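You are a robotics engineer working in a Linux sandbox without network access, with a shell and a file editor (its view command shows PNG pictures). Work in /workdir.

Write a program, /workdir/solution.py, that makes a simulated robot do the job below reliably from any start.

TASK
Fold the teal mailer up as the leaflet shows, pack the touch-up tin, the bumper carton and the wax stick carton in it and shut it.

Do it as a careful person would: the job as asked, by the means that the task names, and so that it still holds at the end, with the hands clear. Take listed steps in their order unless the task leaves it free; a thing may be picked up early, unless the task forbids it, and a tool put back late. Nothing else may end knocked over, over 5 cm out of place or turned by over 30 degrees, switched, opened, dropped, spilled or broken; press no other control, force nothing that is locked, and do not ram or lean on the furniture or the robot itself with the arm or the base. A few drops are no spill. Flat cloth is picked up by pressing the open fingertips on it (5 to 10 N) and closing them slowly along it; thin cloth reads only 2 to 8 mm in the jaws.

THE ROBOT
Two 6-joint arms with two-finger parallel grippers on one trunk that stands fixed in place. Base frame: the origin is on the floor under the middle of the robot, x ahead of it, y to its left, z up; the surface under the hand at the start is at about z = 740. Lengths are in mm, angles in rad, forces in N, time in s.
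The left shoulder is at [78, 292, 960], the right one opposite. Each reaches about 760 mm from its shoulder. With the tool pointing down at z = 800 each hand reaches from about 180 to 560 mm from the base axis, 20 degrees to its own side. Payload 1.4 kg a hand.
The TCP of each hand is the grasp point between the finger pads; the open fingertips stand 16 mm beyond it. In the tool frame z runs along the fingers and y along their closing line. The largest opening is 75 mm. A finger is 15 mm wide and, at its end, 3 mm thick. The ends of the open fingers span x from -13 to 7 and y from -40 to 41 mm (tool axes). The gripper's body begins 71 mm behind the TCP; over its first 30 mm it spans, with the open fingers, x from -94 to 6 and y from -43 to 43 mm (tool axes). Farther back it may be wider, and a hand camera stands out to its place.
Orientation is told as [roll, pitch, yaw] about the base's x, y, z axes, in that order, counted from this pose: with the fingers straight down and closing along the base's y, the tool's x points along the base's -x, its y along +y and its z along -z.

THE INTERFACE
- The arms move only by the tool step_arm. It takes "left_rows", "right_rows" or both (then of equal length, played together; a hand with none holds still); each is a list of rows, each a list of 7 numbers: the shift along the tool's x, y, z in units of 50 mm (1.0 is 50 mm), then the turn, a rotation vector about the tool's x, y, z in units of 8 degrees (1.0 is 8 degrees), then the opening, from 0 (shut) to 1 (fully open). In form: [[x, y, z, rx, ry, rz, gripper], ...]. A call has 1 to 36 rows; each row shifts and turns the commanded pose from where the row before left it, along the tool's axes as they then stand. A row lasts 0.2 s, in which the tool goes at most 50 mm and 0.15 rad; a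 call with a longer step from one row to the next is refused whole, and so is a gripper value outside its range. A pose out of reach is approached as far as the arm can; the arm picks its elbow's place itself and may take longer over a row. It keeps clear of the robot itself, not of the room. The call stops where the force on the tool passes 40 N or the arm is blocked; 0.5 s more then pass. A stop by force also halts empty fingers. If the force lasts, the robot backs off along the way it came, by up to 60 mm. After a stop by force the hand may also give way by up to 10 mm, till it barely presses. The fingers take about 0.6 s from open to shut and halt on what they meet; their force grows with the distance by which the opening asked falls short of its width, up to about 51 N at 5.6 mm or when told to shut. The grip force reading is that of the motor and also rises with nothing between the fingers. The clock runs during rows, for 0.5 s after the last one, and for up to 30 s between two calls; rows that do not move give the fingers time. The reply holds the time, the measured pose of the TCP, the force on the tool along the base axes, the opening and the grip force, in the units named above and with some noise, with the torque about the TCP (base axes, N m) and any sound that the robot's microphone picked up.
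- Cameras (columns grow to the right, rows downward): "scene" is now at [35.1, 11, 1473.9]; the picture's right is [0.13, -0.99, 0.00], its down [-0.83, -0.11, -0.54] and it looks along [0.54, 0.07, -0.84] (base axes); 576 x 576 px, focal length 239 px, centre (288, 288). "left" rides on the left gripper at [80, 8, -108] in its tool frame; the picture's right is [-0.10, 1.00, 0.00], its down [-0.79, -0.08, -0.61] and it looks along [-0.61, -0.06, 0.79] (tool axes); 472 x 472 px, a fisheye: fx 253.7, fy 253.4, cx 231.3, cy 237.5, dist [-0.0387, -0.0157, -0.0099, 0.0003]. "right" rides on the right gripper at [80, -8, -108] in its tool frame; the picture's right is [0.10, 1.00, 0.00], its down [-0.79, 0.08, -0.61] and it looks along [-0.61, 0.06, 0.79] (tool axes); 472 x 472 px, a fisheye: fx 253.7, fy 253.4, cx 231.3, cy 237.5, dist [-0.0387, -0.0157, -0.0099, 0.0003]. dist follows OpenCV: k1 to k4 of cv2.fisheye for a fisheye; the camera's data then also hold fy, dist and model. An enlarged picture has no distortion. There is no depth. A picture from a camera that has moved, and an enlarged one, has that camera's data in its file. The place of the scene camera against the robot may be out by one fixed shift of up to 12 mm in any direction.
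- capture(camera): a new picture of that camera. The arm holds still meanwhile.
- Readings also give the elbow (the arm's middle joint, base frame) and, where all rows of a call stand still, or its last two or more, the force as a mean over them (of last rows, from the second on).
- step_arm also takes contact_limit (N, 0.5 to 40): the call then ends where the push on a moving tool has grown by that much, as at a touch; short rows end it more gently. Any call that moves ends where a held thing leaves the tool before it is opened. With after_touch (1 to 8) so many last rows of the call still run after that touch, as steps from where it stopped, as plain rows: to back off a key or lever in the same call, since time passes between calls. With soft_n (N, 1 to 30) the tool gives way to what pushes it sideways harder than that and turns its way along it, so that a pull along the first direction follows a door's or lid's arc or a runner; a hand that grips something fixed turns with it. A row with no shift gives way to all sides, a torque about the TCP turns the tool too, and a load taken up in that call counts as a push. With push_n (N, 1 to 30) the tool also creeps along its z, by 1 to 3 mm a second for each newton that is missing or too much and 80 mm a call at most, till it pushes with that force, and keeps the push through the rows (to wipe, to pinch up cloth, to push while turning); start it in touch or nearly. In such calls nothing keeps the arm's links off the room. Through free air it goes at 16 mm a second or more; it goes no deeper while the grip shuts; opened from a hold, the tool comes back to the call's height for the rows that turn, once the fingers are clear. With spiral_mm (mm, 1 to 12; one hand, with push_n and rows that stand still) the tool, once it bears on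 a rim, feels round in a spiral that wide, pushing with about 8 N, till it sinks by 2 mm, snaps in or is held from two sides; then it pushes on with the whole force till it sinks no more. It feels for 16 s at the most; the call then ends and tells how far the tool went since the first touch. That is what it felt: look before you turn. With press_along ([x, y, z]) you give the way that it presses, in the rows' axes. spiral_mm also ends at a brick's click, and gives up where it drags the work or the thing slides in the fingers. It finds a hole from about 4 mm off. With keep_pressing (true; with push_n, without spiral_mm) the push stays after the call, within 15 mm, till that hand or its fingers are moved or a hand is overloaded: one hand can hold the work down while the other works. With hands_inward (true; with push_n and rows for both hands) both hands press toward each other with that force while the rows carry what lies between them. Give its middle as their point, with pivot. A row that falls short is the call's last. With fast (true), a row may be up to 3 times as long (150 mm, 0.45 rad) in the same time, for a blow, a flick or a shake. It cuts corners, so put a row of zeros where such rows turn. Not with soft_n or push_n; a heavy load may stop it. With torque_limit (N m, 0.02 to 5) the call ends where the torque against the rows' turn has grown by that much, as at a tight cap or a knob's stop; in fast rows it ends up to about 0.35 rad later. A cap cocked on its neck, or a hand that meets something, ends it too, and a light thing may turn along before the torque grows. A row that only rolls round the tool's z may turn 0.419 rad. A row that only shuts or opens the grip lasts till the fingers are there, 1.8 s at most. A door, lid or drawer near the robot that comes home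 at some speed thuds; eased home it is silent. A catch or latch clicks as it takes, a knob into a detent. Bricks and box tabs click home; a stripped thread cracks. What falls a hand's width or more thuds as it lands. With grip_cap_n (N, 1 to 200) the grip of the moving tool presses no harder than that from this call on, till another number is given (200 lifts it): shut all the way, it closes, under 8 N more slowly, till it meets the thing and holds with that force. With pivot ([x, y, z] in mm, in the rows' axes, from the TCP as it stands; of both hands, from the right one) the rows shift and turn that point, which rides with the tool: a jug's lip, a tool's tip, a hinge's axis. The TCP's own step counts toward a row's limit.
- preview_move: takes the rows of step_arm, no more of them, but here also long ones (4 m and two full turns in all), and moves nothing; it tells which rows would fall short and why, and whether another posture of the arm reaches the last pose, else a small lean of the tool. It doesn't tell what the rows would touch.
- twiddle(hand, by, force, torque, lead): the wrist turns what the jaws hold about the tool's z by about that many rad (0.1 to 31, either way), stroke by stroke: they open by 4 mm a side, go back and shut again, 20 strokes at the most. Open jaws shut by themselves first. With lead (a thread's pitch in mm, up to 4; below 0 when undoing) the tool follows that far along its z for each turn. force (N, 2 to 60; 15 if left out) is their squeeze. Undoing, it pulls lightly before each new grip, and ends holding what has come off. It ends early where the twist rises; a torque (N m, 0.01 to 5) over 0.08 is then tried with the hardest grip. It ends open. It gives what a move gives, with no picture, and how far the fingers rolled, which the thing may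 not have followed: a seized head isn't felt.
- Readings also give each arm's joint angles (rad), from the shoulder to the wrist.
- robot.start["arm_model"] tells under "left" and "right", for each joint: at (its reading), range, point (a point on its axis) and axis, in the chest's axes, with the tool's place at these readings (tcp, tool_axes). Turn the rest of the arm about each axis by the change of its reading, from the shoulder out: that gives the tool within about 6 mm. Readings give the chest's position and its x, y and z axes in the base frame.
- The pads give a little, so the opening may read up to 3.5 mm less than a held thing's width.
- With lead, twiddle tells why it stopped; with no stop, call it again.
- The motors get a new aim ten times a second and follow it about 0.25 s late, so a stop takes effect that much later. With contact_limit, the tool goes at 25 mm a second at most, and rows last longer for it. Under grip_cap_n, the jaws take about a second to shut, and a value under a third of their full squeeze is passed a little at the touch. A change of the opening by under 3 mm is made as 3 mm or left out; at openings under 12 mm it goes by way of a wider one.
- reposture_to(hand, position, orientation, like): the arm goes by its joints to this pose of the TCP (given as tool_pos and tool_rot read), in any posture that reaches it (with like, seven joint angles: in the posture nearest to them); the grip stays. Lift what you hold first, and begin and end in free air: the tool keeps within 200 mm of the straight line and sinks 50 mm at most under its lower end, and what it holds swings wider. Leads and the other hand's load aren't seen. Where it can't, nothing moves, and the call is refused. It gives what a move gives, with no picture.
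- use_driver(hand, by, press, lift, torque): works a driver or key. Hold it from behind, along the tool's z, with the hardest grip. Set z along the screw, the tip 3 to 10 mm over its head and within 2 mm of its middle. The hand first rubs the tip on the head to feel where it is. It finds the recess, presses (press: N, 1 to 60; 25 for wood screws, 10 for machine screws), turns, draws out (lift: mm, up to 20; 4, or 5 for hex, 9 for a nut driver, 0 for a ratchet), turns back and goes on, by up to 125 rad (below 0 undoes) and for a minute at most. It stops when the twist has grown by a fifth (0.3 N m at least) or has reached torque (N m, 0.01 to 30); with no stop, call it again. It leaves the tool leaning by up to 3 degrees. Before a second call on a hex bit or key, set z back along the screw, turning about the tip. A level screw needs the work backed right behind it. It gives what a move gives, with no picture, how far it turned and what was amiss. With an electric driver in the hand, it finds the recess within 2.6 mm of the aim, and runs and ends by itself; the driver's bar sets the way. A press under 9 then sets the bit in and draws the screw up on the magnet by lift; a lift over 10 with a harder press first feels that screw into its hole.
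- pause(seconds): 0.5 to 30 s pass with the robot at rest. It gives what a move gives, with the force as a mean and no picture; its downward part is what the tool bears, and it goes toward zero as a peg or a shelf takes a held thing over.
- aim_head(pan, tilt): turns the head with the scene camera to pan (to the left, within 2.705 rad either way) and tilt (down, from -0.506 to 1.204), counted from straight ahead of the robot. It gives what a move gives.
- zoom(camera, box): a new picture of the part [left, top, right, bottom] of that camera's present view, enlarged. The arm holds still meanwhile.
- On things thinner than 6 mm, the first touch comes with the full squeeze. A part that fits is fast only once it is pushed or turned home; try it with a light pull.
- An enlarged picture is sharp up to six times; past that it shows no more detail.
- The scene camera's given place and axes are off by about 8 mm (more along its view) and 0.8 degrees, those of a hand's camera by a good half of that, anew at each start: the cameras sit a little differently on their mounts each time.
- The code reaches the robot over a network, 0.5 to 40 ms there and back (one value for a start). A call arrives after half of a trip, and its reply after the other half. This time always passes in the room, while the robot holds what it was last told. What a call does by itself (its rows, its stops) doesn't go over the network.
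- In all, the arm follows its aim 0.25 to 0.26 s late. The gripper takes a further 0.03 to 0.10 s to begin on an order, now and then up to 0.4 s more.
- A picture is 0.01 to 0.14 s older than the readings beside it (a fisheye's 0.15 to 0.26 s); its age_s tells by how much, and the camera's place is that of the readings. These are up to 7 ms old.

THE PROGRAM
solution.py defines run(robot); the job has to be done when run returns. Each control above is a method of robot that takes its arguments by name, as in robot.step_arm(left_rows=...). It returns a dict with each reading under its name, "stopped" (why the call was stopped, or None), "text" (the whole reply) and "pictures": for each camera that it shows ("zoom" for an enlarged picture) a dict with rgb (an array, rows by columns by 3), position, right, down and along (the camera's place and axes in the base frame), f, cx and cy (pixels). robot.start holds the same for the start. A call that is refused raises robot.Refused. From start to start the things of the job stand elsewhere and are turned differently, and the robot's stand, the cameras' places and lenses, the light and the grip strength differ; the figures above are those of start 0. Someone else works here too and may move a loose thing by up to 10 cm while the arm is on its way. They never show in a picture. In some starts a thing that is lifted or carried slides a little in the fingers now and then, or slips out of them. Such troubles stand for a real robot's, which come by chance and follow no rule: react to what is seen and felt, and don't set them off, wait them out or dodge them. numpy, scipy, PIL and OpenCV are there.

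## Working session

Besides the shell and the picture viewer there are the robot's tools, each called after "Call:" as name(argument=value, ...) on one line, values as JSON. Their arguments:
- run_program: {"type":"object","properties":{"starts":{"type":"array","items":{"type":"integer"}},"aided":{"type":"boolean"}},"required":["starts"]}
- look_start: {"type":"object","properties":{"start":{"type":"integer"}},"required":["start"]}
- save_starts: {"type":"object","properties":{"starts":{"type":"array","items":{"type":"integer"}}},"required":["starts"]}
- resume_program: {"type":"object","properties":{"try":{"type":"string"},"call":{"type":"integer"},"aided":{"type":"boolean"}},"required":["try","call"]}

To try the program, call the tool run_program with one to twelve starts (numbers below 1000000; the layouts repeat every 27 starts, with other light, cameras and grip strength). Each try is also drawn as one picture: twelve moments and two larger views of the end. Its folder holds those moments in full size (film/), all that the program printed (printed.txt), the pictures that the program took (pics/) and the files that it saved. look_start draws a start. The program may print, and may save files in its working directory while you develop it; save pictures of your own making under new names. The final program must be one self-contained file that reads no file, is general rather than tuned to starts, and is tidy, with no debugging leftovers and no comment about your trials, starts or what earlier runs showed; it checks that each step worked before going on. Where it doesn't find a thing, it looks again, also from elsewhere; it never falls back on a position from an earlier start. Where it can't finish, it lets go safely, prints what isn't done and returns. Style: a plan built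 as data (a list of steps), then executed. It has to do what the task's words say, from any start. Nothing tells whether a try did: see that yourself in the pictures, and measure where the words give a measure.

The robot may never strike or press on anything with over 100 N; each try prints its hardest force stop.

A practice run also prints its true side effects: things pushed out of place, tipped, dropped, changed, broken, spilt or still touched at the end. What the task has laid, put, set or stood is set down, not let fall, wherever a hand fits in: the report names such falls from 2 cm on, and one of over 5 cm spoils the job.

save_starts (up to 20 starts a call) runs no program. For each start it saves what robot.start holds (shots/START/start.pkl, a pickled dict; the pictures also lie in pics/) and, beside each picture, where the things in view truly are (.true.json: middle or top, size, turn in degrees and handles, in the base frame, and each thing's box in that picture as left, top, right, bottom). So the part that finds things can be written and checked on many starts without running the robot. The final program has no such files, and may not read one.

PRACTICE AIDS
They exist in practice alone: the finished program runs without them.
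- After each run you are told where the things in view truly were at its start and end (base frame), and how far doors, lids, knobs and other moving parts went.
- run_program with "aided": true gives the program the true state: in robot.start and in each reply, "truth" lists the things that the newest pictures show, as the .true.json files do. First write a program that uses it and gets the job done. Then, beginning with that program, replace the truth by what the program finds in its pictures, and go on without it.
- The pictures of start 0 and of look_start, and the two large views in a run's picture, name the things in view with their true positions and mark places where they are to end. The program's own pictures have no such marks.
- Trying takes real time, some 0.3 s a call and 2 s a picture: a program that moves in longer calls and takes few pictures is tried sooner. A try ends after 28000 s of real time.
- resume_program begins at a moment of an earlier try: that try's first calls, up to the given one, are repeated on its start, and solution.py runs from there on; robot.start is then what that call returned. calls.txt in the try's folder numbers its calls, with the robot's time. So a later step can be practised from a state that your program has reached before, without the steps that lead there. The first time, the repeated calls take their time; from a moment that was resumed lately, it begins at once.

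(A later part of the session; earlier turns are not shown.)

```bash
cd /workdir && cat src/5_folding.py
```

```text
# ---- Holding the mailer ----

READY = Way((230, -30, 190), aim(300, 30, 180))
ASIDE = Way((430, 210, 210), aim(270, 10, 60))  # over the desk, out of the head camera's way


class Anchor:
    """A hand that presses the mailer onto the table. Spreading its fingers props the walls up from inside."""

    def __init__(self, hand, at, R, gap, force=22, approach=90, spread=None):
        self.hand, self.at, self.R, self.gap = hand, at, R, gap
        self.force, self.approach, self.spread = force, approach, spread

    def over(self, height, back=0, **more):
        return Way(vec(*self.at, height) - back * self.R[:, 2], self.R, **more)

    def pressing(self, share=1, against=(0, 0, 0)):
        return self.over(2, force=(.4 * against[0], -.4 * against[1], -self.force * share))

    def take(self, bot):
        bot.go(self.hand, self.over(0, self.approach, gap=self.gap), settle=2)
        bot.look(self.hand)
        bot.go(self.hand, self.over(0, 25), settle=2)
        bot.observe(self.hand, bot.view(self.hand), moved=1)
        bot.go(self.hand, self.over(3, 6, step=8), settle=0)
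        if self.spread:
            bot.go(self.hand, self.over(8, gap=self.spread, step=2), settle=2, trim=1)
            bot.angles.update({wall: min(bot.angles[wall], 85) for wall in ('front', 'back')})
        bot.go(self.hand, self.over(2, step=3), *[self.pressing(t * t) for t in sweep(.2, 1, 8)])

    def release(self, bot):
        bot.go(self.hand, *[self.pressing(t * t) for t in np.linspace(.8, .2, 5)], self.over(6),
               self.over(10, gap=self.gap, step=2), self.over(0, self.approach))


def tuck_way(bot, gap, back=0, down=0, step=25, **creases):
    """The fingers round the tuck flap."""
    X = fold({**bot.angles, **creases})['tuck']
    y, z = X[:3, 2], -X[:3, :3] @ (*cos_sin(50), 0)
    return Way(apply(X, (50, 251, 0)) - back * z, np.c_[np.cross(y, z), y, z], gap, (0, 0, -down),
               creases=creases, step=step)


class LidHold:
    """A hand that takes the upright tuck flap between its fingers and bears down on it."""

    def __init__(self, hand):
        self.hand = hand

    def take(self, bot):
        bot.go(self.hand, Way((150, -70, 170), aim(325, 28, 150), 50), settle=2)
        bot.look(self.hand, {'lid': 3, 'tuck': 3}, moved=3)
        bot.go(self.hand, tuck_way(bot, 50, 120), tuck_way(bot, 50), tuck_way(bot, 14), trim=3)
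        bot.go(self.hand, tuck_way(bot, 0), settle=4)
        if bot.arms[self.hand].gap < .5:
            raise Trouble('the tuck flap is not between the fingers')
        bot.go(self.hand, tuck_way(bot, 0, down=3), tuck_way(bot, 0, down=6))

    def release(self, bot):
        bot.go(self.hand, tuck_way(bot, 0), tuck_way(bot, 20), tuck_way(bot, 40), tuck_way(bot, 40, 110))


def change_hold(bot, hold):
    """Ends the present hold, brings both hands to their sides of the mailer and takes the new hold."""
    if bot.hold:
        bot.go(OTHER[bot.hold.hand], READY, settle=0)
        bot.hold.release(bot)
    if bot.site is not None and at_site(bot):
        bot.go('both', READY, settle=0)
    bot.hold = hold
    if hold:
        hold.take(bot)


def braced(bot, hand, *ways, **how):
    """Moves a hand while the one that holds the mailer down, if any, pushes back against it."""
    holding = {bot.hold.hand: [bot.hold.pressing(against=way.force) for way in ways]} if bot.hold else {}
    bot.move({hand: ways, **holding}, **how)


def firmly(bot, hand, ways, extra=(0, 0, 0), most=(5, 5, 5)):
    """Goes through waypoints one by one, leaning harder on whatever holds the hand back; gives that extra force."""
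    for way in ways:
        way.force = way.force + extra
        braced(bot, hand, way, settle=0)
        if norm(bot.miss(hand)) > 20:
            raise Trouble('the card does not give way')
        extra = np.clip(extra - .15 * bot.miss(hand), -vec(*most), most)
    return extra


# ---- Raising the walls ----

EDGES = {'wing': (152.5, 186, 0), 'inner': (247.5, -5, 0)}


def edge_height(bot, hand, panel):
    return apply(bot.shape(hand, panel), EDGES[panel])[2] - HALF_CARD


def lift_edge(bot, hand, panel, goal, top, tilt=0):
    """Bends a flat wing or inner wall up to the angle `top`, and further, until its edge rests `goal` over the table.

    The inner face of an open finger bears on the edge and keeps pushing along the panel while it swings up.
    """
    edge, loose = vec(*EDGES[panel]), {panel: 12}
    radius = edge[0] - (92.4 if panel == 'wing' else 177.2)
    bending = 1.05 * np.ptp(CORNERS[f'right {panel}'][:, 1]) / radius  # the force at which the crease gives
    moved = 2

    def way(angle, beyond=0, above=0, push=0, bend=0, down=0, deep=0, **more):
        c, s = cos_sin(angle)
        along, across = vec(c, 0, s), vec(-s, 0, c)
        at = edge + (-radius, 0, above - 1 + min(angle / 5, 2)) + (radius + beyond) * along
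        R = aim(270, 8 + deep, 180) @ turn('y', -np.interp(angle, (10, 40), (0, tilt)))
        gap = np.interp(angle, (20, 60), (OPEN, 55))
        return Way(at, R, gap, bend * across - push * along - (0, 0, down), (3, -gap / 2, 16 - deep), **more)

    bot.go(hand, way(0, 9, 90))
    for _ in range(6):
        bot.go(hand, way(0, 12, 19 + edge_height(bot, hand, panel)), settle=2)
        bot.look(hand, loose if panel == 'wing' else {**loose, 'outer': 3, 'top': 3}, moved)
        height, moved = edge_height(bot, hand, panel), 2
        if height > goal:
            bot.go(hand, way(0, 20, 100))
            return
        now = max(math.asin(height / radius) / DEG, 0)
        down, deep = (4, 0) if now < 3 else (0, min(height, 9))
        push = 8 if deep < 5 else 5
        bot.go(hand, way(now, 7, 8, deep=deep, step=7), way(now, 7, down=down / 2, deep=deep, step=3),
               way(now, 7, down=down, deep=deep), trim=0 if down else 2)
        braced(bot, hand, *[way(now, 7 - 7 * t, 0, (push + .75 * down) * t, 0, down, deep) for t in sweep(0, 1, 8)])
        braced(bot, hand, way(now, 0, 0, push + down / 2, 0, down / 2, deep), way(now, 0, 0, push, 0, down / 4, deep),
               settle=0)
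        for low, high in itertools.pairwise(np.linspace(now, top, math.ceil((top - now) / 24) + 1)):
            braced(bot, hand, *[way(a, 0, 0, push, bending * min((a - now) / 15, 1), 0, deep, step=4, creases={panel: a})
                                for a in sweep(low, high, 4)], settle=0)
            if bot.miss(hand)[::2] @ cos_sin(high) < -18:  # the finger has slipped over the edge
                moved = 5
                break
        else:
            bot.wait(2)
            top += 4
        braced(bot, hand, way(high, 0, 0, 4, bending, deep=deep), way(high, deep=deep),
               way(high, 10 + deep, deep=deep, step=8),
               way(high / 2, 14 + deep, deep=deep, creases={panel: max(now, (high - 12) / 2)}))
    raise Trouble('the edge would not come up')


def wing_way(back, out=24, below=0, gap=0, force=0, base=0, wing=33, **more):
    """The fingers round the lid's raised wing; `base` is how far the base stands up from the front crease."""
    give, crease = min(back / 3, 5), vec(0, -56.4, HALF_CARD)
    X = pose(turn('x', base), crease) @ pose(p=-crease)
    X = X @ fold({'back': back - give, 'lid': give, 'right wing': wing})['right wing']
    y, z = X[:3, 2], -X[:3, :3] @ (*cos_sin(np.interp(back + base, (0, 30, 100), (-15, 5, 45))), 0)
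    return Way(apply(X, (92.4 + out, 186, -HALF_CARD - below)), np.c_[np.cross(y, z), y, z], gap, y * force,
               (3, -max(gap, 3) / 2, 16), **more)


def take_wing(bot, hand):
    """Slips a finger under the raised wing and pinches it lightly."""
    back = bot.angles['back']
    bot.go(hand, wing_way(back, 110, 0, 40, wing=45), wing_way(back, 85, 14, 40), settle=2)
    bot.look(hand, {'wing': 8, 'back': 6} if back > 5 else {'wing': 8})
    back = bot.angles['back'] + bot.angles['lid']
    room, droop = min(back / 3, 10), 60 * math.sin(max(33 - bot.angle(hand, 'wing'), 0) * DEG)
    bot.go(hand, wing_way(back, 66, 7 + room + droop, 40, step=8), wing_way(back, 40, 6 + room, 40, step=6),
           *[wing_way(back, 24, 3 + room * t, gap, step=4) for t, gap in ((1, 40), (.6, 26), (.1, 12))])
    bot.go(hand, wing_way(back), settle=6, grip_cap_n=12)
    if bot.arms[hand].gap < 1:
        raise Trouble('the wing is not between the fingers')


def leave_wing(bot, hand, back, base=0):
    bot.go(hand, wing_way(back, 24, 6, 20, base=base), wing_way(back, 24, 12, 36, base=base), settle=2, grip_cap_n=200)
    bot.go(hand, wing_way(back, 100, 14, 40, base=base, creases={'wing': 32}), settle=2)


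def raise_back(bot, hand, top=104):
    """Swings the lid and the back wall up by a wing of the lid."""
    take_wing(bot, hand)
    bot.go(hand, *[wing_way(a, force=2, step=10, creases={'back': a, 'wing': 33})
                   for a in sweep(bot.angles['back'], top, 15)])
    bot.wait(3)
    bot.go(hand, *[wing_way(a, creases={'back': a}) for a in sweep(top, .47 * top, 5)])
    leave_wing(bot, hand, .47 * top)
    bot.look(hand, {'back': 10, 'lid': 6, 'wing': 8})


def raise_front(bot, hand, top=60):
    """Swings the rest of the blank up round the front wall, which is held flat; laid down again, that stands up."""
    take_wing(bot, hand)
    back, rest = bot.angles['back'], .4 * top
    for low, high in ((0, 25), (25, top)):
        bot.go(hand, *[wing_way(back - min(a / 3, 6), force=1.5, base=a, step=10) for a in sweep(low, high, 6)])
    bot.wait(4)
    bot.go(hand, *[wing_way(back + 4, base=a) for a in sweep(top, rest, 3)])
    leave_wing(bot, hand, back + 4, rest)
    bot.hold.release(bot)
    bot.hold, bot.angles['front'] = None, rest
    bot.look(OTHER[hand], {'front': 10, 'back': 6}, moved=6)


def back_way(angle, clear=0, u=78, **more):
    """A shut finger behind the lid, when the back wall has this angle."""
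    radius, (c, s), off = np.interp(angle, (0, 40, 120, 150), (128, 120, 120, 105)), cos_sin(angle), clear + 5
    yaw = np.interp(angle, (0, 15, 50, 90, 150), (-22, -18, -5, 5, 0))
    return Way((u, 56.5 + radius * c + off * s, max(5, radius * s - off * c)), turn('z', yaw) @ aim(270, 56, 180), 0, **more)


def press_wall(bot, hand, wall, u, R):
    """Presses a wall that lies folded over the base down hard, so that its crease sets at a right angle."""
    sign = 1 if wall == 'back' else -1

    def way(angle, force):
        c, s = cos_sin(angle)
        return Way((u, sign * (56.4 + 57 * c + 4.5 * s), 57 * s - 4.5 * c), R, 0, (0, -sign * min(.6 * force, 4), -force))

    def reached():
        _, v, z = bot.where(hand)
        return math.atan2(z - HALF_CARD - 3, sign * v - 56.4) / DEG

    bot.go(hand, *map(way, np.linspace(141, 150, 12), np.linspace(3, 23, 12)), settle=10)
    for force in (25.5, 26.5, 28, 30):
        bot.go(hand, way(152, force), settle=12)
        if reached() > 165:
            break
    bot.wait(3)
    bot.angles.update({f'{h} {wall} ear': np.interp(reached(), (145, 154, 166), (0, -15, -41)) for h in HANDS})
    bot.go(hand, *[way(152, force * t) for t in (.8, .6, .4, .2)], way(145, 0))


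def crease_back(bot, hand):
    """A shut finger bends the back wall over by the lid, then slides down onto the wall and presses it."""
    def way(angle, radius, u, R, force=0):
        c, s = cos_sin(angle)
        return Way((u, 56.5 + radius * c + 5 * s, radius * s - 5 * c), R, 0, (0, -s * force, c * force),
                   creases={'back': angle}, step=12)

    over = ((114, 115, 78, aim(295, 45, 195)), (131, 100, 62, aim(305, 30, 215)),
            (139, 80, 48, aim(310, 18, 208)), (142, 60, 40, aim(310, 14, 205)))
    bot.go(hand, back_way(bot.angles['back'], 15, 200), back_way(bot.angles['back'], 15, 170), settle=2)
    bot.look(hand, {'back': 8})
    now = bot.angles['back']
    bot.go(hand, back_way(now, 15))
    bot.go(hand, *[back_way(a, creases={'back': a}) for a in sweep(now, 100, 5)])
    for angle, radius, u, R in over:
        bot.go(hand, way(angle, radius, u, R, 2 * (radius > 90)), settle=0)
    press_wall(bot, hand, 'back', u, R)
    bot.go(hand, *[way(angle - 5, *rest) for angle, *rest in over[::-1]], back_way(100, creases={'back': 96}),
           back_way(84), back_way(84, 0, 180), settle=2)
    bot.look(hand, {'back': 10, 'lid': 6, 'left back ear': 12, 'right back ear': 12})


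def push_wing(bot, hand, out, goal):
    """Pushes on a wing of the lid from in front, `out` from its crease, until the creases have the angles `goal`."""
    def way(share, clear=0, aside=0, **more):
        creases = {name: now[name] + (angle - now[name]) * share for name, angle in goal.items()}
        at = apply(bot.shape(hand, 'wing', **creases), (92.4 + out, 186, HALF_CARD + 4 + clear))
        return Way(at + (aside, 0, 0), aim(350, 48, 112), 0, creases=creases, **more)

    now = {name: bot.angle(hand, name) for name in goal}
    bot.go(hand, way(0, 25, 70), way(0, 22), settle=2)
    bot.look(hand, {'back': 4, 'lid': 3, 'wing': 6})
    now = {name: bot.angle(hand, name) for name in goal}
    bot.go(hand, way(0, 4), *[way(t, step=8) for t in sweep(0, 1, 4)], settle=5)
    bot.go(hand, way(.5, step=10), way(0, 15), settle=2)
    bot.angles.update(sided(hand, way(.7).creases))
    bot.look(hand, {'back': 8, 'lid': 5, 'wing': 12})


def crease_front(bot, hand, u=-20):
    """A shut finger takes the raised front wall by its edge, bends it over and presses it down."""
    def way(angle, clear=0, force=0, **more):
        (c, s), (cos, sin), off = cos_sin(angle), cos_sin(max(angle, 90)), clear + 4.5
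        R = aim(350, np.interp(angle, (60, 140), (7, 22)), np.interp(angle, (60, 140), (90, 125)))
        at = u, -56.4 - 69 * c + 12 * cos - off * sin, max(69 * s - 12 * sin - off * cos, 4)
        return Way(at, R, 0, (0, force * s, force * c), **more)

    first = way(bot.angles['front'], 8)
    bot.go(hand, first.moved((0, 0, 90)), first.moved((0, 0, 30)), settle=2)
    bot.look(hand, {'front': 8})
    now = bot.angles['front']
    bot.go(hand, way(now, 8, step=8), way(now))
    for goal in (90, 115, 140):
        if (now := bot.angles['front']) < goal:
            braced(bot, hand, *[way(a, force=3, step=10, creases={'front': a}) for a in sweep(now, goal, 6)], settle=0)
        if norm(bot.miss(hand)) > 9:  # the push has turned the mailer
            bot.wait(.5)
            bot.observe(hand, bot.view(hand), {'front': 8}, moved=8)
    press_wall(bot, hand, 'front', u, way(140).R)
    braced(bot, hand, *[way(a, creases={'front': max(a, 96)}) for a in sweep(145, 82, 5)])
    bot.go(hand, way(82, 5).moved((0, 0, 60)), settle=2)
    bot.look(hand, {'front': 8, 'left front ear': 12, 'right front ear': 12})


def straighten(bot, hand, wall):
    """Pushes the front or the back wall upright from outside; any further, and it would bar the inner wall's way."""
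    def way(angle, clear=0, away=0, force=0, **more):
        if wall == 'back':
            return back_way(angle, clear, 78 + .9 * away, force=(0, -force, 0), **more)
        R, at = aim(270, 56, 180), vec(90, -77.5 - 69 * cos_sin(angle)[0] - clear, 49)
        return Way(at - away * R[:, 2], R, 0, (0, force, 0), **more)

    near, top = (100, 88) if wall == 'back' else (60, 87)
    bot.go(hand, way(bot.angles[wall], 14, 150), way(bot.angles[wall], 14, near), settle=2)
    bot.look(hand, {wall: 6})
    for _ in range(3):
        now = bot.angles[wall]
        if now > 86.5:
            break
        bot.go(hand, way(now, 14), way(now, 3, step=6))
        firmly(bot, hand, [way(a, force=1, creases={wall: min(a, 88)}) for a in (*sweep(now, top, 3), top)])
        bot.go(hand, way(top), way(80, 10, step=6), way(80, 10, near), settle=2)
        bot.look(hand, {wall: 6})
        top += 88.5 - bot.angles[wall]
    bot.go(hand, way(80, 10, 150))


# ---- Ears, wings and side walls ----

Flap = namedtuple('Flap', 'crease v radii aims clear top force pushes_from loose')
LOW_AIMS = ((275, 58, 178), (270, 58, 172), (270, 58, 165), (275, 58, 170))
HIGH_AIMS = ((280, 58, 180), (272, 58, 148), (270, 56, 110), (270, 54, 100))
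FLAPS = {'front ear': Flap(100, -78.4, (44, 33, 42), LOW_AIMS, 12, 155, 1.2, 100, {'front': 4}),
         'back ear': Flap(100, 85.4, (44, 33, 42), HIGH_AIMS, 12, 155, 1.2, 100, {'back': 4}),
         'wing': Flap(92.4, 186, (46, 38, 46), HIGH_AIMS, 14, 160, 2, 15, {'lid': 3})}


def fold_flap(bot, hand, name):
    """A shut finger sweeps an ear or a wing round its crease, far enough that it springs back to a right angle."""
    flap = FLAPS[name]

    def way(angle, clear=0, back=0, force=0, **more):
        X = bot.shape(hand, name, **{name: angle})
        R = aim(*[np.interp(angle, (0, 45, 90, 150), values) for values in zip(*flap.aims)])
        off = HALF_CARD + 4 + clear + np.interp(angle, (-45, 0), (8, 0))
        at = apply(X, (flap.crease + np.interp(angle, (0, 90, 140), flap.radii), flap.v, -off))
        return Way(at - back * R[:, 2], R, 0, X[:3, 2] * force, **more)

    now = bot.angle(hand, name)
    bot.go(hand, way(now, flap.clear, 130), way(now, flap.clear, 55), settle=2)
    bot.look(hand, {name: 6, **flap.loose})
    now, rest = bot.angle(hand, name), .575 * flap.top
    bot.go(hand, way(now, 12, step=12))
    stops = [now] + [a for a in (min(now + 50, 50), 95) if a > now + 5] + [flap.top]
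    for low, high in itertools.pairwise(stops):
        bot.go(hand, *[way(a, force=flap.force * (a > flap.pushes_from), step=8, creases={name: a})
                       for a in sweep(low, high, 5)])
    bot.wait(3)
    bot.go(hand, *[way(a, step=10, creases={name: max(a, rest)}) for a in sweep(flap.top, rest - 10, 5)],
           way(rest - 10, 6, 40), way(rest - 10, 6, 70), settle=2)
    bot.look(hand, {name: 10, **flap.loose})


def turn_side(bot, hand, v):
    """Raises a side wall; one finger then holds it up while the other turns the inner wall over the ears."""
    def creases(outer, bend):
        top = np.interp(bend, (40, 55, 125, 140), (8, 15, 80, 88))
        return {'outer': outer, 'top': top, 'inner': bend - top}

    def point(outer, bend, along, off=0):
        return apply(bot.shape(hand, 'inner', **creases(outer, bend)), (179.2 + along, v, -HALF_CARD - off))

    def way(at, lean=57, gap=0, inward=0, down=0, **more):
        return Way(at, turn('y', lean) @ aim(270, 30, 90), gap, (-inward, 0, -down), (2, gap / 2, 16), **more)

    def rising(outer, along, gap, bend=40):
        inward, up = 2.5 * cos_sin(65 - outer)
        return way(point(outer, bend, along, 1), 57, gap, inward, -up, step=8, creases=creases(outer, bend))

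    def turning(bend, along):
        at = point(90, bend, along)
        span = at - (104.8, v, min(np.interp(bend, (55, 125), (60, 54)), at[2]))  # from the finger on the outer wall
        inward, down = (np.interp(bend, (55, 90, 125, 150, 180), x) for x in ((6.5, 4.5, 2.5, 1, 0), (3, 7, 6.5, 4, 2)))
        return way(at, math.atan2(span[2], -span[0]) / DEG, norm(span) + np.interp(bend, (115, 137), (4, 0)),
                   inward, down, step=8, creases=creases(90, bend))

    def embracing(outer):
        at = apply(bot.shape(hand, 'outer', outer=outer), (157, v, -HALF_CARD))
        return way(at + turn('y', 57) @ (-OPEN, 0, 0), 57, OPEN, 2, step=8, creases={'outer': outer})

    outer, bend = bot.angle(hand, 'outer'), bot.angle(hand, 'top') + bot.angle(hand, 'inner')
    rises = [rising(*x) for x in ((8, 12, 0), (20, 12, 0), (35, 12, 0), (50, 12, 0), (63, 12, 6), (74, 12, 16),
                                  (83, 12, 26, 48)) if x[0] > min(outer, 60) - 10]
    turns = [turning(*x) for x in ((55, 12), (70, 12), (81, 13), (92, 14), (103, 15), (114, 16), (125, 17), (135, 22),
                                   (139, 33), (140, 45), (141, 48), (153, 48), (163, 48)) if x[0] > min(bend, 125) - 10]
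    if outer < 15:  # under the raised edge
        u, _, z = apply(bot.shape(hand, 'inner'), EDGES['inner'])
        bot.go(hand, way((290, v, 90)), way((max(u, 230) + 12, v, 24), step=15), settle=2)
        bot.go(hand, way((max(u, 230) + 12, v, 7.5), step=4), trim=3)
        bot.go(hand, way((max(u - z / 2, 200), v, 8), step=5), way(point(0, 50, 30, 1), step=5),
               way(point(0, 50, 12, 1), step=5))
    else:  # up to a wall that has sprung half open
        if bend > 80:
            rises = [embracing(angle) for angle in np.linspace(outer - 8, 88, 5)]
        bot.go(hand, rises[0].moved((70, 0, 70)), rises[0].moved((45, 0, 0)), rises[0].moved((0, 0, 0), 6))
    firmly(bot, hand, turns, firmly(bot, hand, rises))


def roll_side(bot, hand, v=-8):
    """Rolls a side wall over the ears, pinches its two layers and wipes down them until both tabs have clicked."""
    def way(z, gap, down=0, u=100, **more):
        return Way((u, v, z), aim(270, 30, 90), gap, (0, 0, -down), **more)

    if bot.angle(hand, 'outer') > 80 and bot.angle(hand, 'top') + bot.angle(hand, 'inner') > 150:
        bot.go(hand, way(110, 50).moved((0, -40, 0)), way(75, 50, u=92), way(28, 50, u=92, step=8))
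    else:
        bot.clicks = 0
        turn_side(bot, hand, v)
    bot.go(hand, way(28, 20, u=98, step=3), way(30, 0), settle=8, grip_cap_n=28)
    for grip in (8, 11, 14):
        bot.go(hand, way(30, 14, step=3), settle=3, grip_cap_n=200)
        bot.go(hand, way(30, 0), settle=8, grip_cap_n=grip)
        for z, down in ((26, 5), (22, 10), (19, 14), (18, 17)):
            bot.go(hand, way(z, 0, down, step=2), settle=4)
            if bot.clicks > 1 or bot.where(hand)[2] < 17:
                break
        z = bot.where(hand)[2]
        bot.go(hand, *[way(z, 0, down * t) for t in (.75, .5, .25, 0)], settle=2)
        bot.go(hand, way(z, 16), settle=3)
        if bot.clicks > 1:
            bot.latched.add(hand)
            bot.angles.update(bot.fast())
            break
    bot.go(hand, way(28, 24, u=99), settle=2, grip_cap_n=200)
    bot.go(hand, way(100, 24, u=99).moved((0, -40, 0)), settle=2)


# ---- Shutting the lid ----

def straddle_way(bot, lid, tuck, clear=0, force=(0, 0, 0), lean=36):
    """The open fingers astride the corner between lid and tuck flap; the deeper they sit, the more the flap bends."""
    X, gap = fold({**bot.angles, 'lid': lid, 'tuck': tuck})['tuck'], np.interp(tuck, (90, 112), (57, 48)) + clear
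    R = turn('x', np.clip(lid - 15, -6, 34)) @ aim(0, np.interp(lid, (10, 55), (lean, 30)), 180)
    return Way(apply(X, (0, 283, -HALF_CARD - clear)), R, gap, force, (2, -np.sign(R[1, 1]) * gap / 2, 16),
               {'lid': lid, 'tuck': tuck}, 6)


def lid_way(bot, lid, tilt=5, gap=70, force=0, clear=0):
    """The rear one of the open fingers on the lid."""
    X, R = fold({**bot.angles, 'lid': lid})['lid'], turn('x', tilt) @ aim(0, 28, 180)
    tip = 2, np.sign(R[1, 1]) * gap / 2, 16
    return Way(apply(X, (0, 195, -HALF_CARD - clear)), R, gap, X[:3, 2] * force, tip, {'lid': lid}, 5)


def tucked_in(bot):
    """Whether the tuck flap's end lies behind the front wall."""
    _, v, z = apply(fold(bot.angles)['tuck'], (0, 298, 0))
    return v > -62 and z < 64


def over_box(bot, hand):
    return bot.where(hand)[0] < 60


def look_at_lid(bot, hand):
    """Looks at the lid and the tuck flap from the side, wherever they have sprung to."""
    bot.go(hand, Way((175, -45, 150), aim(340, 45, 170), 50), settle=2)
    bot.angles = rescan([bot.view(hand)], bot.mailer, bot.angles, ['lid'])
    if bot.angles['lid'] < 60:  # nothing holds the flap
        bot.angles['tuck'] = min(bot.angles['tuck'], 58)
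    bot.look(hand, {'lid': 6, 'tuck': 10}, moved=5)


def straddle(bot, hand):
    """Comes down astride the bent tuck flap and bears on it."""
    over = straddle_way(bot, bot.angles['lid'], bot.angles['tuck'], 8, lean=46)
    bot.go(hand, over.moved((150, 0, 45)), over.moved((0, 0, 32)), settle=2)
    bot.look(hand, {'lid': 5, 'tuck': 5}, enough=.4)  # the lid shows only edge on
    lid, tuck = bot.angles['lid'], bot.angles['tuck']
    bot.go(hand, straddle_way(bot, lid, tuck, 8), straddle_way(bot, lid, tuck, 3), trim=2)
    bot.go(hand, straddle_way(bot, lid, tuck, force=turn('x', lid) @ (0, 0, -4)), settle=2, grip_cap_n=12)
    bot.go(hand, straddle_way(bot, lid, tuck + 4, force=turn('x', lid) @ (0, 1.5, -5)), settle=2)


def bend_tuck(bot, hand):
    """The hand that holds the tuck flap bends it and hands it to the other."""
    lid = max(bot.angles['lid'], 0) + 2
    for tuck in sweep(bot.angles['tuck'], np.clip(90 - lid, 66, 82), 4):
        way = tuck_way(bot, 0, down=5, step=8, lid=max(min(lid, 5), lid - 4), tuck=tuck)
        way.force[1] = .5
        bot.go(hand, way)
        if norm(bot.miss(hand)) > 22:
            raise Trouble('the tuck flap does not bend')
    straddle(bot, OTHER[hand])
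    bot.go(hand, tuck_way(bot, 0), tuck_way(bot, 28), settle=3)
    out = tuck_way(bot, 28, 42, step=10)
    bot.go(hand, out, out.moved((75, 0, 10), 15), out.moved((130, 0, 30)), READY)
    bot.hold = None


def tuck_in(bot, hand, clearing=113):
    """Bends the tuck flap until it clears the front wall, and swings the lid down, with a look after each stage."""
    def way(lid, tuck):
        inward, forward = np.interp(tuck, (90, 110), (4, 2.5)), np.interp(tuck, (90, 110), (-1.5, 1.5))
        return straddle_way(bot, lid, tuck, force=turn('x', lid) @ (0, -forward, -inward))

    if not over_box(bot, hand):
        straddle(bot, hand)
    aimed, extra = clearing - 3, (0, 0, 0)
    for stage in range(18):
        seen = bot.observe(hand, bot.view(hand), {'lid': 5, 'tuck': 5}, moved=3, enough=.25)
        lid, tuck = bot.angles['lid'], bot.angles['tuck']
        if seen and tucked_in(bot):
            break
        if not seen or tuck < np.interp(lid, (45, 62), (55, 100)):
            raise Trouble('the tuck flap has slipped from the fingers')
        if stage and tuck > 95:
            aimed += np.interp(tuck - clearing, (-8, 2, 12), (4, -1, -10))
        if tuck < clearing - 5:
            goal = min(aimed, tuck + 28)
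            path = zip(sweep(lid, min(lid + 3, 52), 5), [*sweep(tuck, goal, 4), goal])
        else:
            path = [(angle, aimed) for angle in sweep(lid, lid + np.clip(62 - lid, 4, 15), 4)]
        extra = firmly(bot, hand, [way(*angles) for angles in path], extra, most=(1, 1, 5))  # or the box would slide
    else:
        raise Trouble('the tuck flap would not go in')
    bot.go(hand, lid_way(bot, 66, 28, 54, 5), lid_way(bot, 70, 15, 70, 5), settle=2, grip_cap_n=200)
    bot.angles['tuck'] = 106


def press_home(bot, hand):
    """A finger presses the lid shut; then both hands leave the box, to see that it stays so."""
    now = bot.angles['lid']
    if not over_box(bot, hand):
        over = lid_way(bot, now, clear=50)
        bot.go(hand, over.moved((120, 0, 20)), over.moved((0, 0, 0)), lid_way(bot, now, clear=5))
    for lid, force in ((max(now, 76), 5), (max(now, 84), 5), (90, 6), (92, 7)):
        bot.go(hand, lid_way(bot, lid, force=force), settle=3)
    bot.wait(3)
    bot.go(hand, lid_way(bot, 90, force=4), *[lid_way(bot, 90, clear=x) for x in (0, 10, 60)], settle=3)
    bot.angles['tuck'] = 88
    change_hold(bot, None)
    bot.wait(8)
    look_at_lid(bot, hand)
```

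```bash
cd /workdir && cat src/6_things.py
```

```text
# ---- Looking over the table ----

def survey(bot, attempt):
    """Looks over the table from the head; each further attempt holds the arms elsewhere and turns the head."""
    bot.go('both', (ASIDE, Way((330, 300, 330), aim(270, 45, 90)))[attempt % 2], frame=DESK, settle=3)
    if attempt:
        bot.take(bot.robot.aim_head(pan=(0, -.3, .3)[attempt % 3], tilt=1))
    return bot.head_view(vec(450, 0, TABLE), 220 if attempt else 190)


def loose_creases(bot):
    """The creases of the parts that have been worked on, unless a latched side wall holds them fast."""
    return [name for name in CREASES
            if name not in bot.fast() and any(abs(bot.angles[other]) > 1 for other in CREASES if hangs_on(other, name))]


def locate_mailer(bot, disturbed):
    """Finds the mailer from the head and then from both hands; gives the head's view."""
    for attempt in range(3):
        head = survey(bot, attempt)
        rough = search(head, bot.angles, bot.mailer, 200, 180 if lies_flat(bot) else 60)
        if rough is None:
            continue
        bot.place(bot.mailer if bot.mailer is not None and close(bot.mailer, rough, 30, 8) else rough)
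        x, y = np.clip(bot.mailer[0, 3] - 70, 260, 380), bot.mailer[1, 3]
        bot.move({hand: [Way((max(200 - SIDE[hand] * y, 140), x, 180), aim(320, 8, 140), OPEN)] for hand in HANDS},
                 frame=DESK, settle=3)
        loose = dict.fromkeys(loose_creases(bot) if disturbed else (), 6)
        for creases in ([], list(loose)):
            views = {hand: bot.view(hand) for hand in HANDS}
            bot.angles = rescan([head, *views.values()], bot.mailer, bot.angles, creases)
            found = [bot.observe(hand, view, loose, start=search(view, bot.angles, bot.mailer, 80, 15))
                     for hand, view in views.items()]
            bot.align_head(head)
        if all(found):
            return head
    raise Trouble('the mailer is not to be seen')


def locate(bot, disturbed=False):
    """Finds the mailer, the leaflet and the things, wherever they are."""
    view = locate_mailer(bot, disturbed)
    if bot.near_limit is None:
        reach = apply(bot.mailer, OUTLINE)[:, 0]
        bot.near_limit, bot.far_limit = reach.min(), max(find_leaflet(view) or 0, reach.max() + 10)
    bot.items = {}
    if len(bot.latched) == 2 and bot.angles['lid'] < 15 and bot.angles['tuck'] < 15:
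        look_into_box(bot)
    for attempt in range(1, 4):
        missing = SIZES.keys() - bot.packed - bot.items.keys()
        bot.items.update({name: X for name in missing if (X := find_item(view, name)) is not None})
        if missing <= bot.items.keys():
            break
        view = survey(bot, attempt)


# ---- Sliding the blank ----

SHOULDER = {hand: vec(60, -300 * SIDE[hand]) for hand in HANDS}
SIDE_SPOTS = [(u, v) for u in (200, 220) for v in (-25, 0, 25)]
FLAT_SPOTS = ([(u, v) for u in (40, 85, 130, 160, 200, 225) for v in (-30, 0, 30)] + [(120, 185), (125, 90), (125, -85)] +
              [(u, v) for u in (30, 70) for v in (-95, 90, 150, 200, 260)])
WELL_ON_CARD = cv2.erode(AREAS.max(0), np.ones((17, 17))) > 0


def lies_flat(bot):
    return bot.angles['back'] < 8 and bot.angles['front'] < 8


def route(bot, goal):
    """The poses through which the blank slides to a goal without touching the leaflet."""
    start = bot.mailer
    count = math.ceil(max(norm(goal[:2, 3] - start[:2, 3]) / 20, abs(wrap(yaw_of(goal) - yaw_of(start))) / 5, 2))
    poses = [blend(start, goal, t) for t in np.linspace(0, 1, count + 1)]
    for X in poses[1:-1] if lies_flat(bot) else ():
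        X[0, 3] -= max(apply(X, OUTLINE)[:, 0].max() - bot.far_limit + 10, 0)
    return poses


def drag_spots(bot, poses):
    """Two points of the card on which the hands can bear all along the way, even if they slip; None if there are none."""
    spots = np.array([(u * side, v, 0) for side in (1, -1) for u, v in (FLAT_SPOTS if lies_flat(bot) else SIDE_SPOTS)])
    tracks = np.array([apply(X, spots) for X in poses])
    slipped = spots + .3 * (tracks[-1] - tracks[0]) @ poses[-1][:3, :3]
    usable = WELL_ON_CARD[cell(slipped)] & (tracks[..., 0] > np.clip(bot.near_limit + 10, 270, 315)).all(0)
    cost = {}
    for hand in HANDS:
        reach = norm(tracks[..., :2] - SHOULDER[hand], axis=2)
        cost[hand] = np.where(usable & ((reach > 230) & (reach < 460)).all(0),
                              norm(tracks[..., :2] - (370, -150 * SIDE[hand]), axis=2).max(0), np.inf)
    apart = (tracks[:, :, None, 1] - tracks[:, None, :, 1]).min(0) > 260
    total = np.where(apart, cost['left'][:, None] + cost['right'], np.inf)
    return dict(zip(HANDS, spots[list(np.unravel_index(total.argmin(), total.shape))])) if total.min() < np.inf else None


def drag(bot, poses, spots):
    """Two fingertips bear on the card and slide it through some poses."""
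    def point(hand, X):
        return apply(inv(DESK) @ X, spots[hand]) * mirror(hand)

    def way(hand, X, height, force=(0, 0, 0), step=25):
        lean = 15 if bot.angles['back'] > 60 else 0  # away from the wings of an upright lid
        return Way(point(hand, X) + (0, 0, height), aim(315, lean, 180), 0, force, step=step)

    def pull(hand, X, Y):
        shift = point(hand, Y) - point(hand, X)
        return 2.5 * shift / max(norm(shift), 2) + press

    def move(path, settle=2):
        bot.move({hand: path(hand) for hand in HANDS}, frame=DESK, settle=settle)

    press, end = vec(0, 0, -6), poses[-1]
    move(lambda h: [way(h, bot.mailer, 70), way(h, bot.mailer, 35)])
    for hand in HANDS:
        bot.look(hand)
    move(lambda h: [way(h, bot.mailer, 8, step=10), way(h, bot.mailer, 2, press, 3)], settle=1)
    move(lambda h: [way(h, Y, 2, pull(h, X, Y), 8) for X, Y in itertools.pairwise(poses)])
    forces = {hand: pull(hand, *poses[-2:]) for hand in HANDS}
    for _ in range(4):
        lag = {hand: -bot.miss(hand, DESK) * (1, 1, 0) for hand in HANDS}
        if max(map(norm, lag.values())) < 3.5:
            break
        forces = {hand: np.clip(forces[hand] + .15 * lag[hand], -6, 6) for hand in HANDS}
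        move(lambda h: [way(h, end, 2, forces[h])])
    move(lambda h: [way(h, end, 2, press), way(h, end, 3), way(h, end, 12), way(h, end, 70)])
    bot.mailer, view = end, bot.view('left')
    travel = np.mean([norm(point(hand, end) - point(hand, poses[0])) for hand in HANDS])
    bot.observe('left', view, moved=3 + travel / 8, start=search(view, bot.angles, end, 80, 15))
    bot.look('right')


def slide_to(bot, goal):
    """Brings the blank to a place, in short hauls."""
    bot.site = goal
    for haul in range(16):
        if close(bot.mailer, goal, 7 + haul / 2, 2 + haul / 4):
            return
        poses = route(bot, goal)[:7]
        while (spots := drag_spots(bot, poses)) is None:
            if len(poses) < 3:
                raise Trouble('the hands find no hold on the card')
            poses.pop()
        drag(bot, poses, spots)
    raise Trouble('the card does not follow the fingers')


# ---- Moving the tin and the cartons ----

WORK_ZONE = np.array([(x, y * side) for side in (1, -1) for x, y in ((150, 385), (440, 385), (560, 215), (640, 110))])
Grasp = namedtuple('Grasp', 'hand name frame lean')
PACK_LEAN = 31


def intrusion(point, zones):
    """How far a thing at this point comes into the room round any of the zones."""
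    hulls = [cv2.convexHull(zone[:, :2].astype(np.float32)) for zone in zones]
    return max([cv2.pointPolygonTest(hull, (float(point[0]), float(point[1])), True) + 60 for hull in hulls] + [0])


def hand_for(bot, name):
    return 'left' if bot.items[name][1, 3] > (-60 if name == 'tin' else 60) else 'right'


def bearing(hand, point):
    return math.atan2(*(point[:2] - SHOULDER[hand])[::-1]) / DEG


def facing(point, azimuth):
    """A frame on the table whose v axis has this azimuth."""
    return flat(*point[:2], azimuth - 90)


def item_way(height, lean, gap=None, back=0, camera=270, **more):
    """A hand over the thing at a frame's origin, leaning along the frame's v axis."""
    return Way((0, 4 - back, height), aim(camera, lean, 90), gap, **more)


def fits(bot, hand, frame, lean, height=5, camera=270):
    """Whether a hand can come down at a frame, clear of the robot and of the standing mailer."""
    for z in (height, 75):
        corners = bot.arms[hand].parts_at(item_way(z, lean, back=z / 4, camera=camera), frame)
        if corners is None or not lies_flat(bot) and (
                np.abs(apply(inv(bot.mailer), corners) - (0, 20, 150)) < (175, 100, 180)).all(1).any():
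            return False
    return True


def grasp_for(bot, name, leans=(30, 15, 0, 42, -15)):
    """A way to take a thing by its width, or None."""
    hand, X = hand_for(bot, name), bot.items[name]
    radial = bearing(hand, X[:2, 3])
    turns = (0, 25, -25, 50, -50) if name == 'tin' else sorted(wrap(yaw_of(X) - radial + vec(0, 180)), key=abs)
    grasps = (Grasp(hand, name, facing(X[:2, 3], radial + t), lean) for lean in leans for t in turns if abs(t) < 105)
    return next((grasp for grasp in grasps if fits(bot, hand, grasp.frame, grasp.lean)), None)


def glance(bot, hand, name, frame, way):
    """Looks at a thing from over the place where it was last seen; false if it has moved from there."""
    bot.go(hand, way, frame=frame, settle=3)
    before, found = bot.items[name], find_item(bot.view(hand), name, bot.items[name])
    if found is None:
        raise Trouble(f'the {name} is gone from its place')
    bot.items[name] = found
    return norm(found[:2, 3] - before[:2, 3]) < 35


def check_grip(bot):
    hand, name, _, _ = bot.carried
    if not 12 < bot.arms[hand].gap < SIZES[name][1] + 6:
        bot.carried = None
        raise Trouble(f'the {name} is not in the fingers')


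def pick(bot, grasp):
    """Takes a thing and lifts it a little; false if it does not lie as the grasp supposes."""
    hand, name, frame, lean = grasp
    bot.go(hand, item_way(130, lean, OPEN, 50), frame=frame, settle=0)
    for height in (75, 38):
        stayed = glance(bot, hand, name, frame, item_way(height, lean, OPEN, height / 4))
        twist = 0 if name == 'tin' else (yaw_of(bot.items[name]) - yaw_of(frame)) % 180 - 90
        if not stayed or abs(twist) > 20:
            return False
        frame = flat(*bot.items[name][:2, 3], yaw_of(frame) + twist)
    bot.go(hand, item_way(30, lean, min(SIZES[name][1] + 26, OPEN), step=10), item_way(5, lean, step=8),
           frame=frame, settle=2, trim=1)
    bot.go(hand, item_way(5, lean, 0), frame=frame, settle=7, grip_cap_n=25)
    bot.carried = grasp._replace(frame=frame)
    bot.go(hand, item_way(45, lean, step=10), frame=frame, settle=2)
    check_grip(bot)
    return True


def set_down(bot, frame):
    """Sets the carried thing on the table."""
    hand, name, _, lean = bot.carried
    bot.go(hand, item_way(45, lean, step=18), frame=frame, settle=0)
    check_grip(bot)
    bot.go(hand, item_way(4, lean, step=6), frame=frame, settle=2)
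    bot.go(hand, item_way(4, lean, min(SIZES[name][1] + 20, OPEN)), frame=frame, settle=3, grip_cap_n=200)
    bot.carried, bot.items[name] = None, frame @ pose(turn('z', 90))
    bot.go(hand, item_way(40, lean, back=10, step=12), frame=frame, settle=0)


def free_spot(bot, hand, name, zones, lean, towed=False):
    """The nearest place on the table that is out of the way and within reach."""
    start, others = bot.items[name][:2, 3], [X[:2, 3] for other, X in bot.items.items() if other != name]
    zones = zones + [apply(bot.mailer, OUTLINE)]

    def cost(spot):
        room = min([norm(start + (spot - start) * t - other) * (1 if t == 1 else 1.4 if towed else 9)
                    for other in others for t in sweep(0, 1, 4)], default=999)
        stretch = max(norm(spot - SHOULDER[hand]) - (460 if towed else 520), 0)
        return norm(spot - start) + 20 * intrusion(spot, zones) + 40 * max(110 - room, 0) + (25 if towed else 3) * stretch

    spots = [vec(x, -SIDE[hand] * y) for x in range(370, int(min(bot.far_limit - 65, 600)), 20) for y in range(260, 461, 20)]
    for spot in sorted(spots, key=cost):
        if fits(bot, hand, frame := facing(spot, bearing(hand, spot)), lean):
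            return frame
    raise Trouble(f'there is no free place for the {name}')


def rub(bot, hand, top, start, end, ways):
    """A fingertip comes down on a thing of height `top` and slides it from one frame to another.

    `ways` gives the hand's waypoint at the start and at the end, for a height and further options.
    """
    first, last = ways
    shift = end[:3, 3] - start[:3, 3]
    pull = 2 * shift / max(norm(shift), 1) + (0, 0, -6)
    bot.go(hand, first(top + 15), first(top + 5, step=5), first(top, force=(0, 0, -6), step=2), frame=start, settle=2)
    bot.go(hand, first(top, force=pull @ start[:3, :3] * mirror(hand)), frame=start, settle=0)
    bot.go(hand, last(top, force=pull @ end[:3, :3] * mirror(hand), step=10), last(top + 1), last(top + 25), frame=end)


def tow(bot, hand, name, zones):
    """Draws a thing that is too far off for a grasp nearer, under a fingertip. The camera stands aside to clear the table."""
    def leaning(angle):
        return lambda height, back=4, **more: item_way(height, angle, 0, back, camera=0, **more)

    top, azimuth = SIZES[name][2], bearing(hand, bot.items[name][:2, 3])
    frame, spot = facing(bot.items[name][:2, 3], azimuth), free_spot(bot, hand, name, zones, 30, towed=True)
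    far = leaning(next((a for a in (30, 40, 48) if fits(bot, hand, frame, a, top, camera=0)), 55))
    bot.go(hand, far(140, 110), frame=frame, settle=0)
    while not glance(bot, hand, name, frame, far(90, 60)):
        frame = facing(bot.items[name][:2, 3], azimuth)
    frame = facing(bot.items[name][:2, 3], azimuth)
    rub(bot, hand, top, frame, spot, (far, leaning(30)))
    bot.items[name] = spot @ inv(frame) @ bot.items[name]
    return spot


def put_aside(bot, name, zones):
    """Moves a thing to a free place outside the zones."""
    hand, grasp = hand_for(bot, name), grasp_for(bot, name)
    if grasp is None:
        spot, lean = tow(bot, hand, name, zones), 30
    else:
        spot, lean = free_spot(bot, hand, name, zones, grasp.lean), grasp.lean
        if not pick(bot, grasp):
            return
        set_down(bot, spot)
    glance(bot, hand, name, spot, item_way(75, lean, OPEN, 19))
    bot.go(hand, item_way(130, lean, back=50), frame=spot, settle=0)


def clear(bot, zones, fetch=False):
    """Moves whatever lies in the zones out of them and, with `fetch`, brings near what is out of reach."""
    for moves in range(9):
        depth = {name: intrusion(X[:2, 3], zones) for name, X in bot.items.items()}
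        names = [name for name in depth if depth[name] > 15 or fetch and grasp_for(bot, name) is None]
        if not names:
            return locate(bot) if moves else None
        name = max(names, key=depth.get)
        bot.go(OTHER[hand_for(bot, name)], ASIDE, frame=DESK, settle=0)
        put_aside(bot, name, zones + [WORK_ZONE])
    raise Trouble(f'the {name} stays in the way')


def square_up(bot):
    """Lays the flat blank square to the robot, between the table's edge and the leaflet, and clears the room round it."""
    goal = flat(max(min(np.clip(bot.near_limit + 28, 305, 328), bot.far_limit - 322), 285), 0, -90)
    clear(bot, [apply(X, OUTLINE) for X in route(bot, goal)[1:]])
    slide_to(bot, goal)
    clear(bot, [WORK_ZONE], fetch=True)


def make_space(bot):
    """Slides the blank away from the robot, now that its lid is off the table."""
    slide_to(bot, flat(np.clip(bot.far_limit - 205, 400, 406), 0, -90))


# ---- Packing ----

BERTHS = {'tin': (-51, 12), 'wax stick carton': (63, 12), 'bumper carton': (12, 0)}  # u in the box, and the hand's roll


def look_into_box(bot):
    """Notes which things lie in the box, and gives the points of them that show."""
    view = bot.head_view(apply(bot.mailer, (0, 0, 40)), 60)
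    bot.align_head(view)
    found = {name: points for name in SIZES if (points := find_in_box(view, bot.mailer, name)) is not None}
    bot.packed = set(found)
    return found


def put_in(bot, name):
    """Sets a thing down on the floor of the box; the hand rolls away from the nearer side wall."""
    for _ in range(5):
        if name not in bot.items:
            raise Trouble(f'the {name} is not to be seen')
        grasp = grasp_for(bot, name, (PACK_LEAN,))
        if grasp is None:
            put_aside(bot, name, [])
        elif pick(bot, grasp):
            break
    else:
        raise Trouble(f'the {name} cannot be taken')
    hand, width = grasp.hand, SIZES[name][1]
    u, roll = BERTHS[name][0] * SIDE[hand], BERTHS[name][1]
    level = aim(270, PACK_LEAN, 90)
    R, (c, s) = turn('y', -np.sign(u) * roll) @ level, cos_sin(roll)

    def way(height, gap=None, step=25):
        return Way((u - np.sign(u) * height * s / c, 7, 6 + width / 2 * s + height), R, gap, step=step)

    bot.go(hand, Way((215, -20, 45), level, step=18), settle=0)
    check_grip(bot)
    bot.go(hand, Way((190, -20, 100), level), Way((.7 * u, 0, 100), R, step=18), settle=3)
    check_grip(bot)
    bot.look(hand)
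    bot.go(hand, way(80), way(28, step=10), trim=1)
    bot.go(hand, way(0, step=6), settle=2)
    bot.go(hand, way(0, width + 9), settle=3, grip_cap_n=200)
    bot.carried = None
    del bot.items[name]
    bot.go(hand, way(30, step=10), way(90), READY, settle=2)


def pack(bot, name):
    """Puts a thing into the box and sees that it leaves room along the side walls for the lid's wings."""
    change_hold(bot, None)
    if name not in bot.packed:
        put_in(bot, name)
    for _ in range(3):
        points = look_into_box(bot).get(name)
        if points is None:
            raise Trouble(f'the {name} is not in the box')
        excess = max(points[:, 0].max() - 84, 0) + min(points[:, 0].min() + 84, 0)
        if abs(excess) < 4:
            return
        hand, (u, v) = 'right' if excess > 0 else 'left', points.mean(0)
        start, end = (bot.mailer @ pose(p=(x, v, 0)) for x in (u, u - excess - 4 * np.sign(excess)))

        def way(height, **more):
            return Way((0, 0, height), turn('y', -12) @ aim(270, PACK_LEAN, 90), 0, **more)

        bot.go(hand, way(110), frame=start)
        rub(bot, hand, SIZES[name][2] + 2 * HALF_CARD, start, end, (way, way))
        bot.go(hand, way(110), frame=end)
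        bot.go(hand, READY)
```

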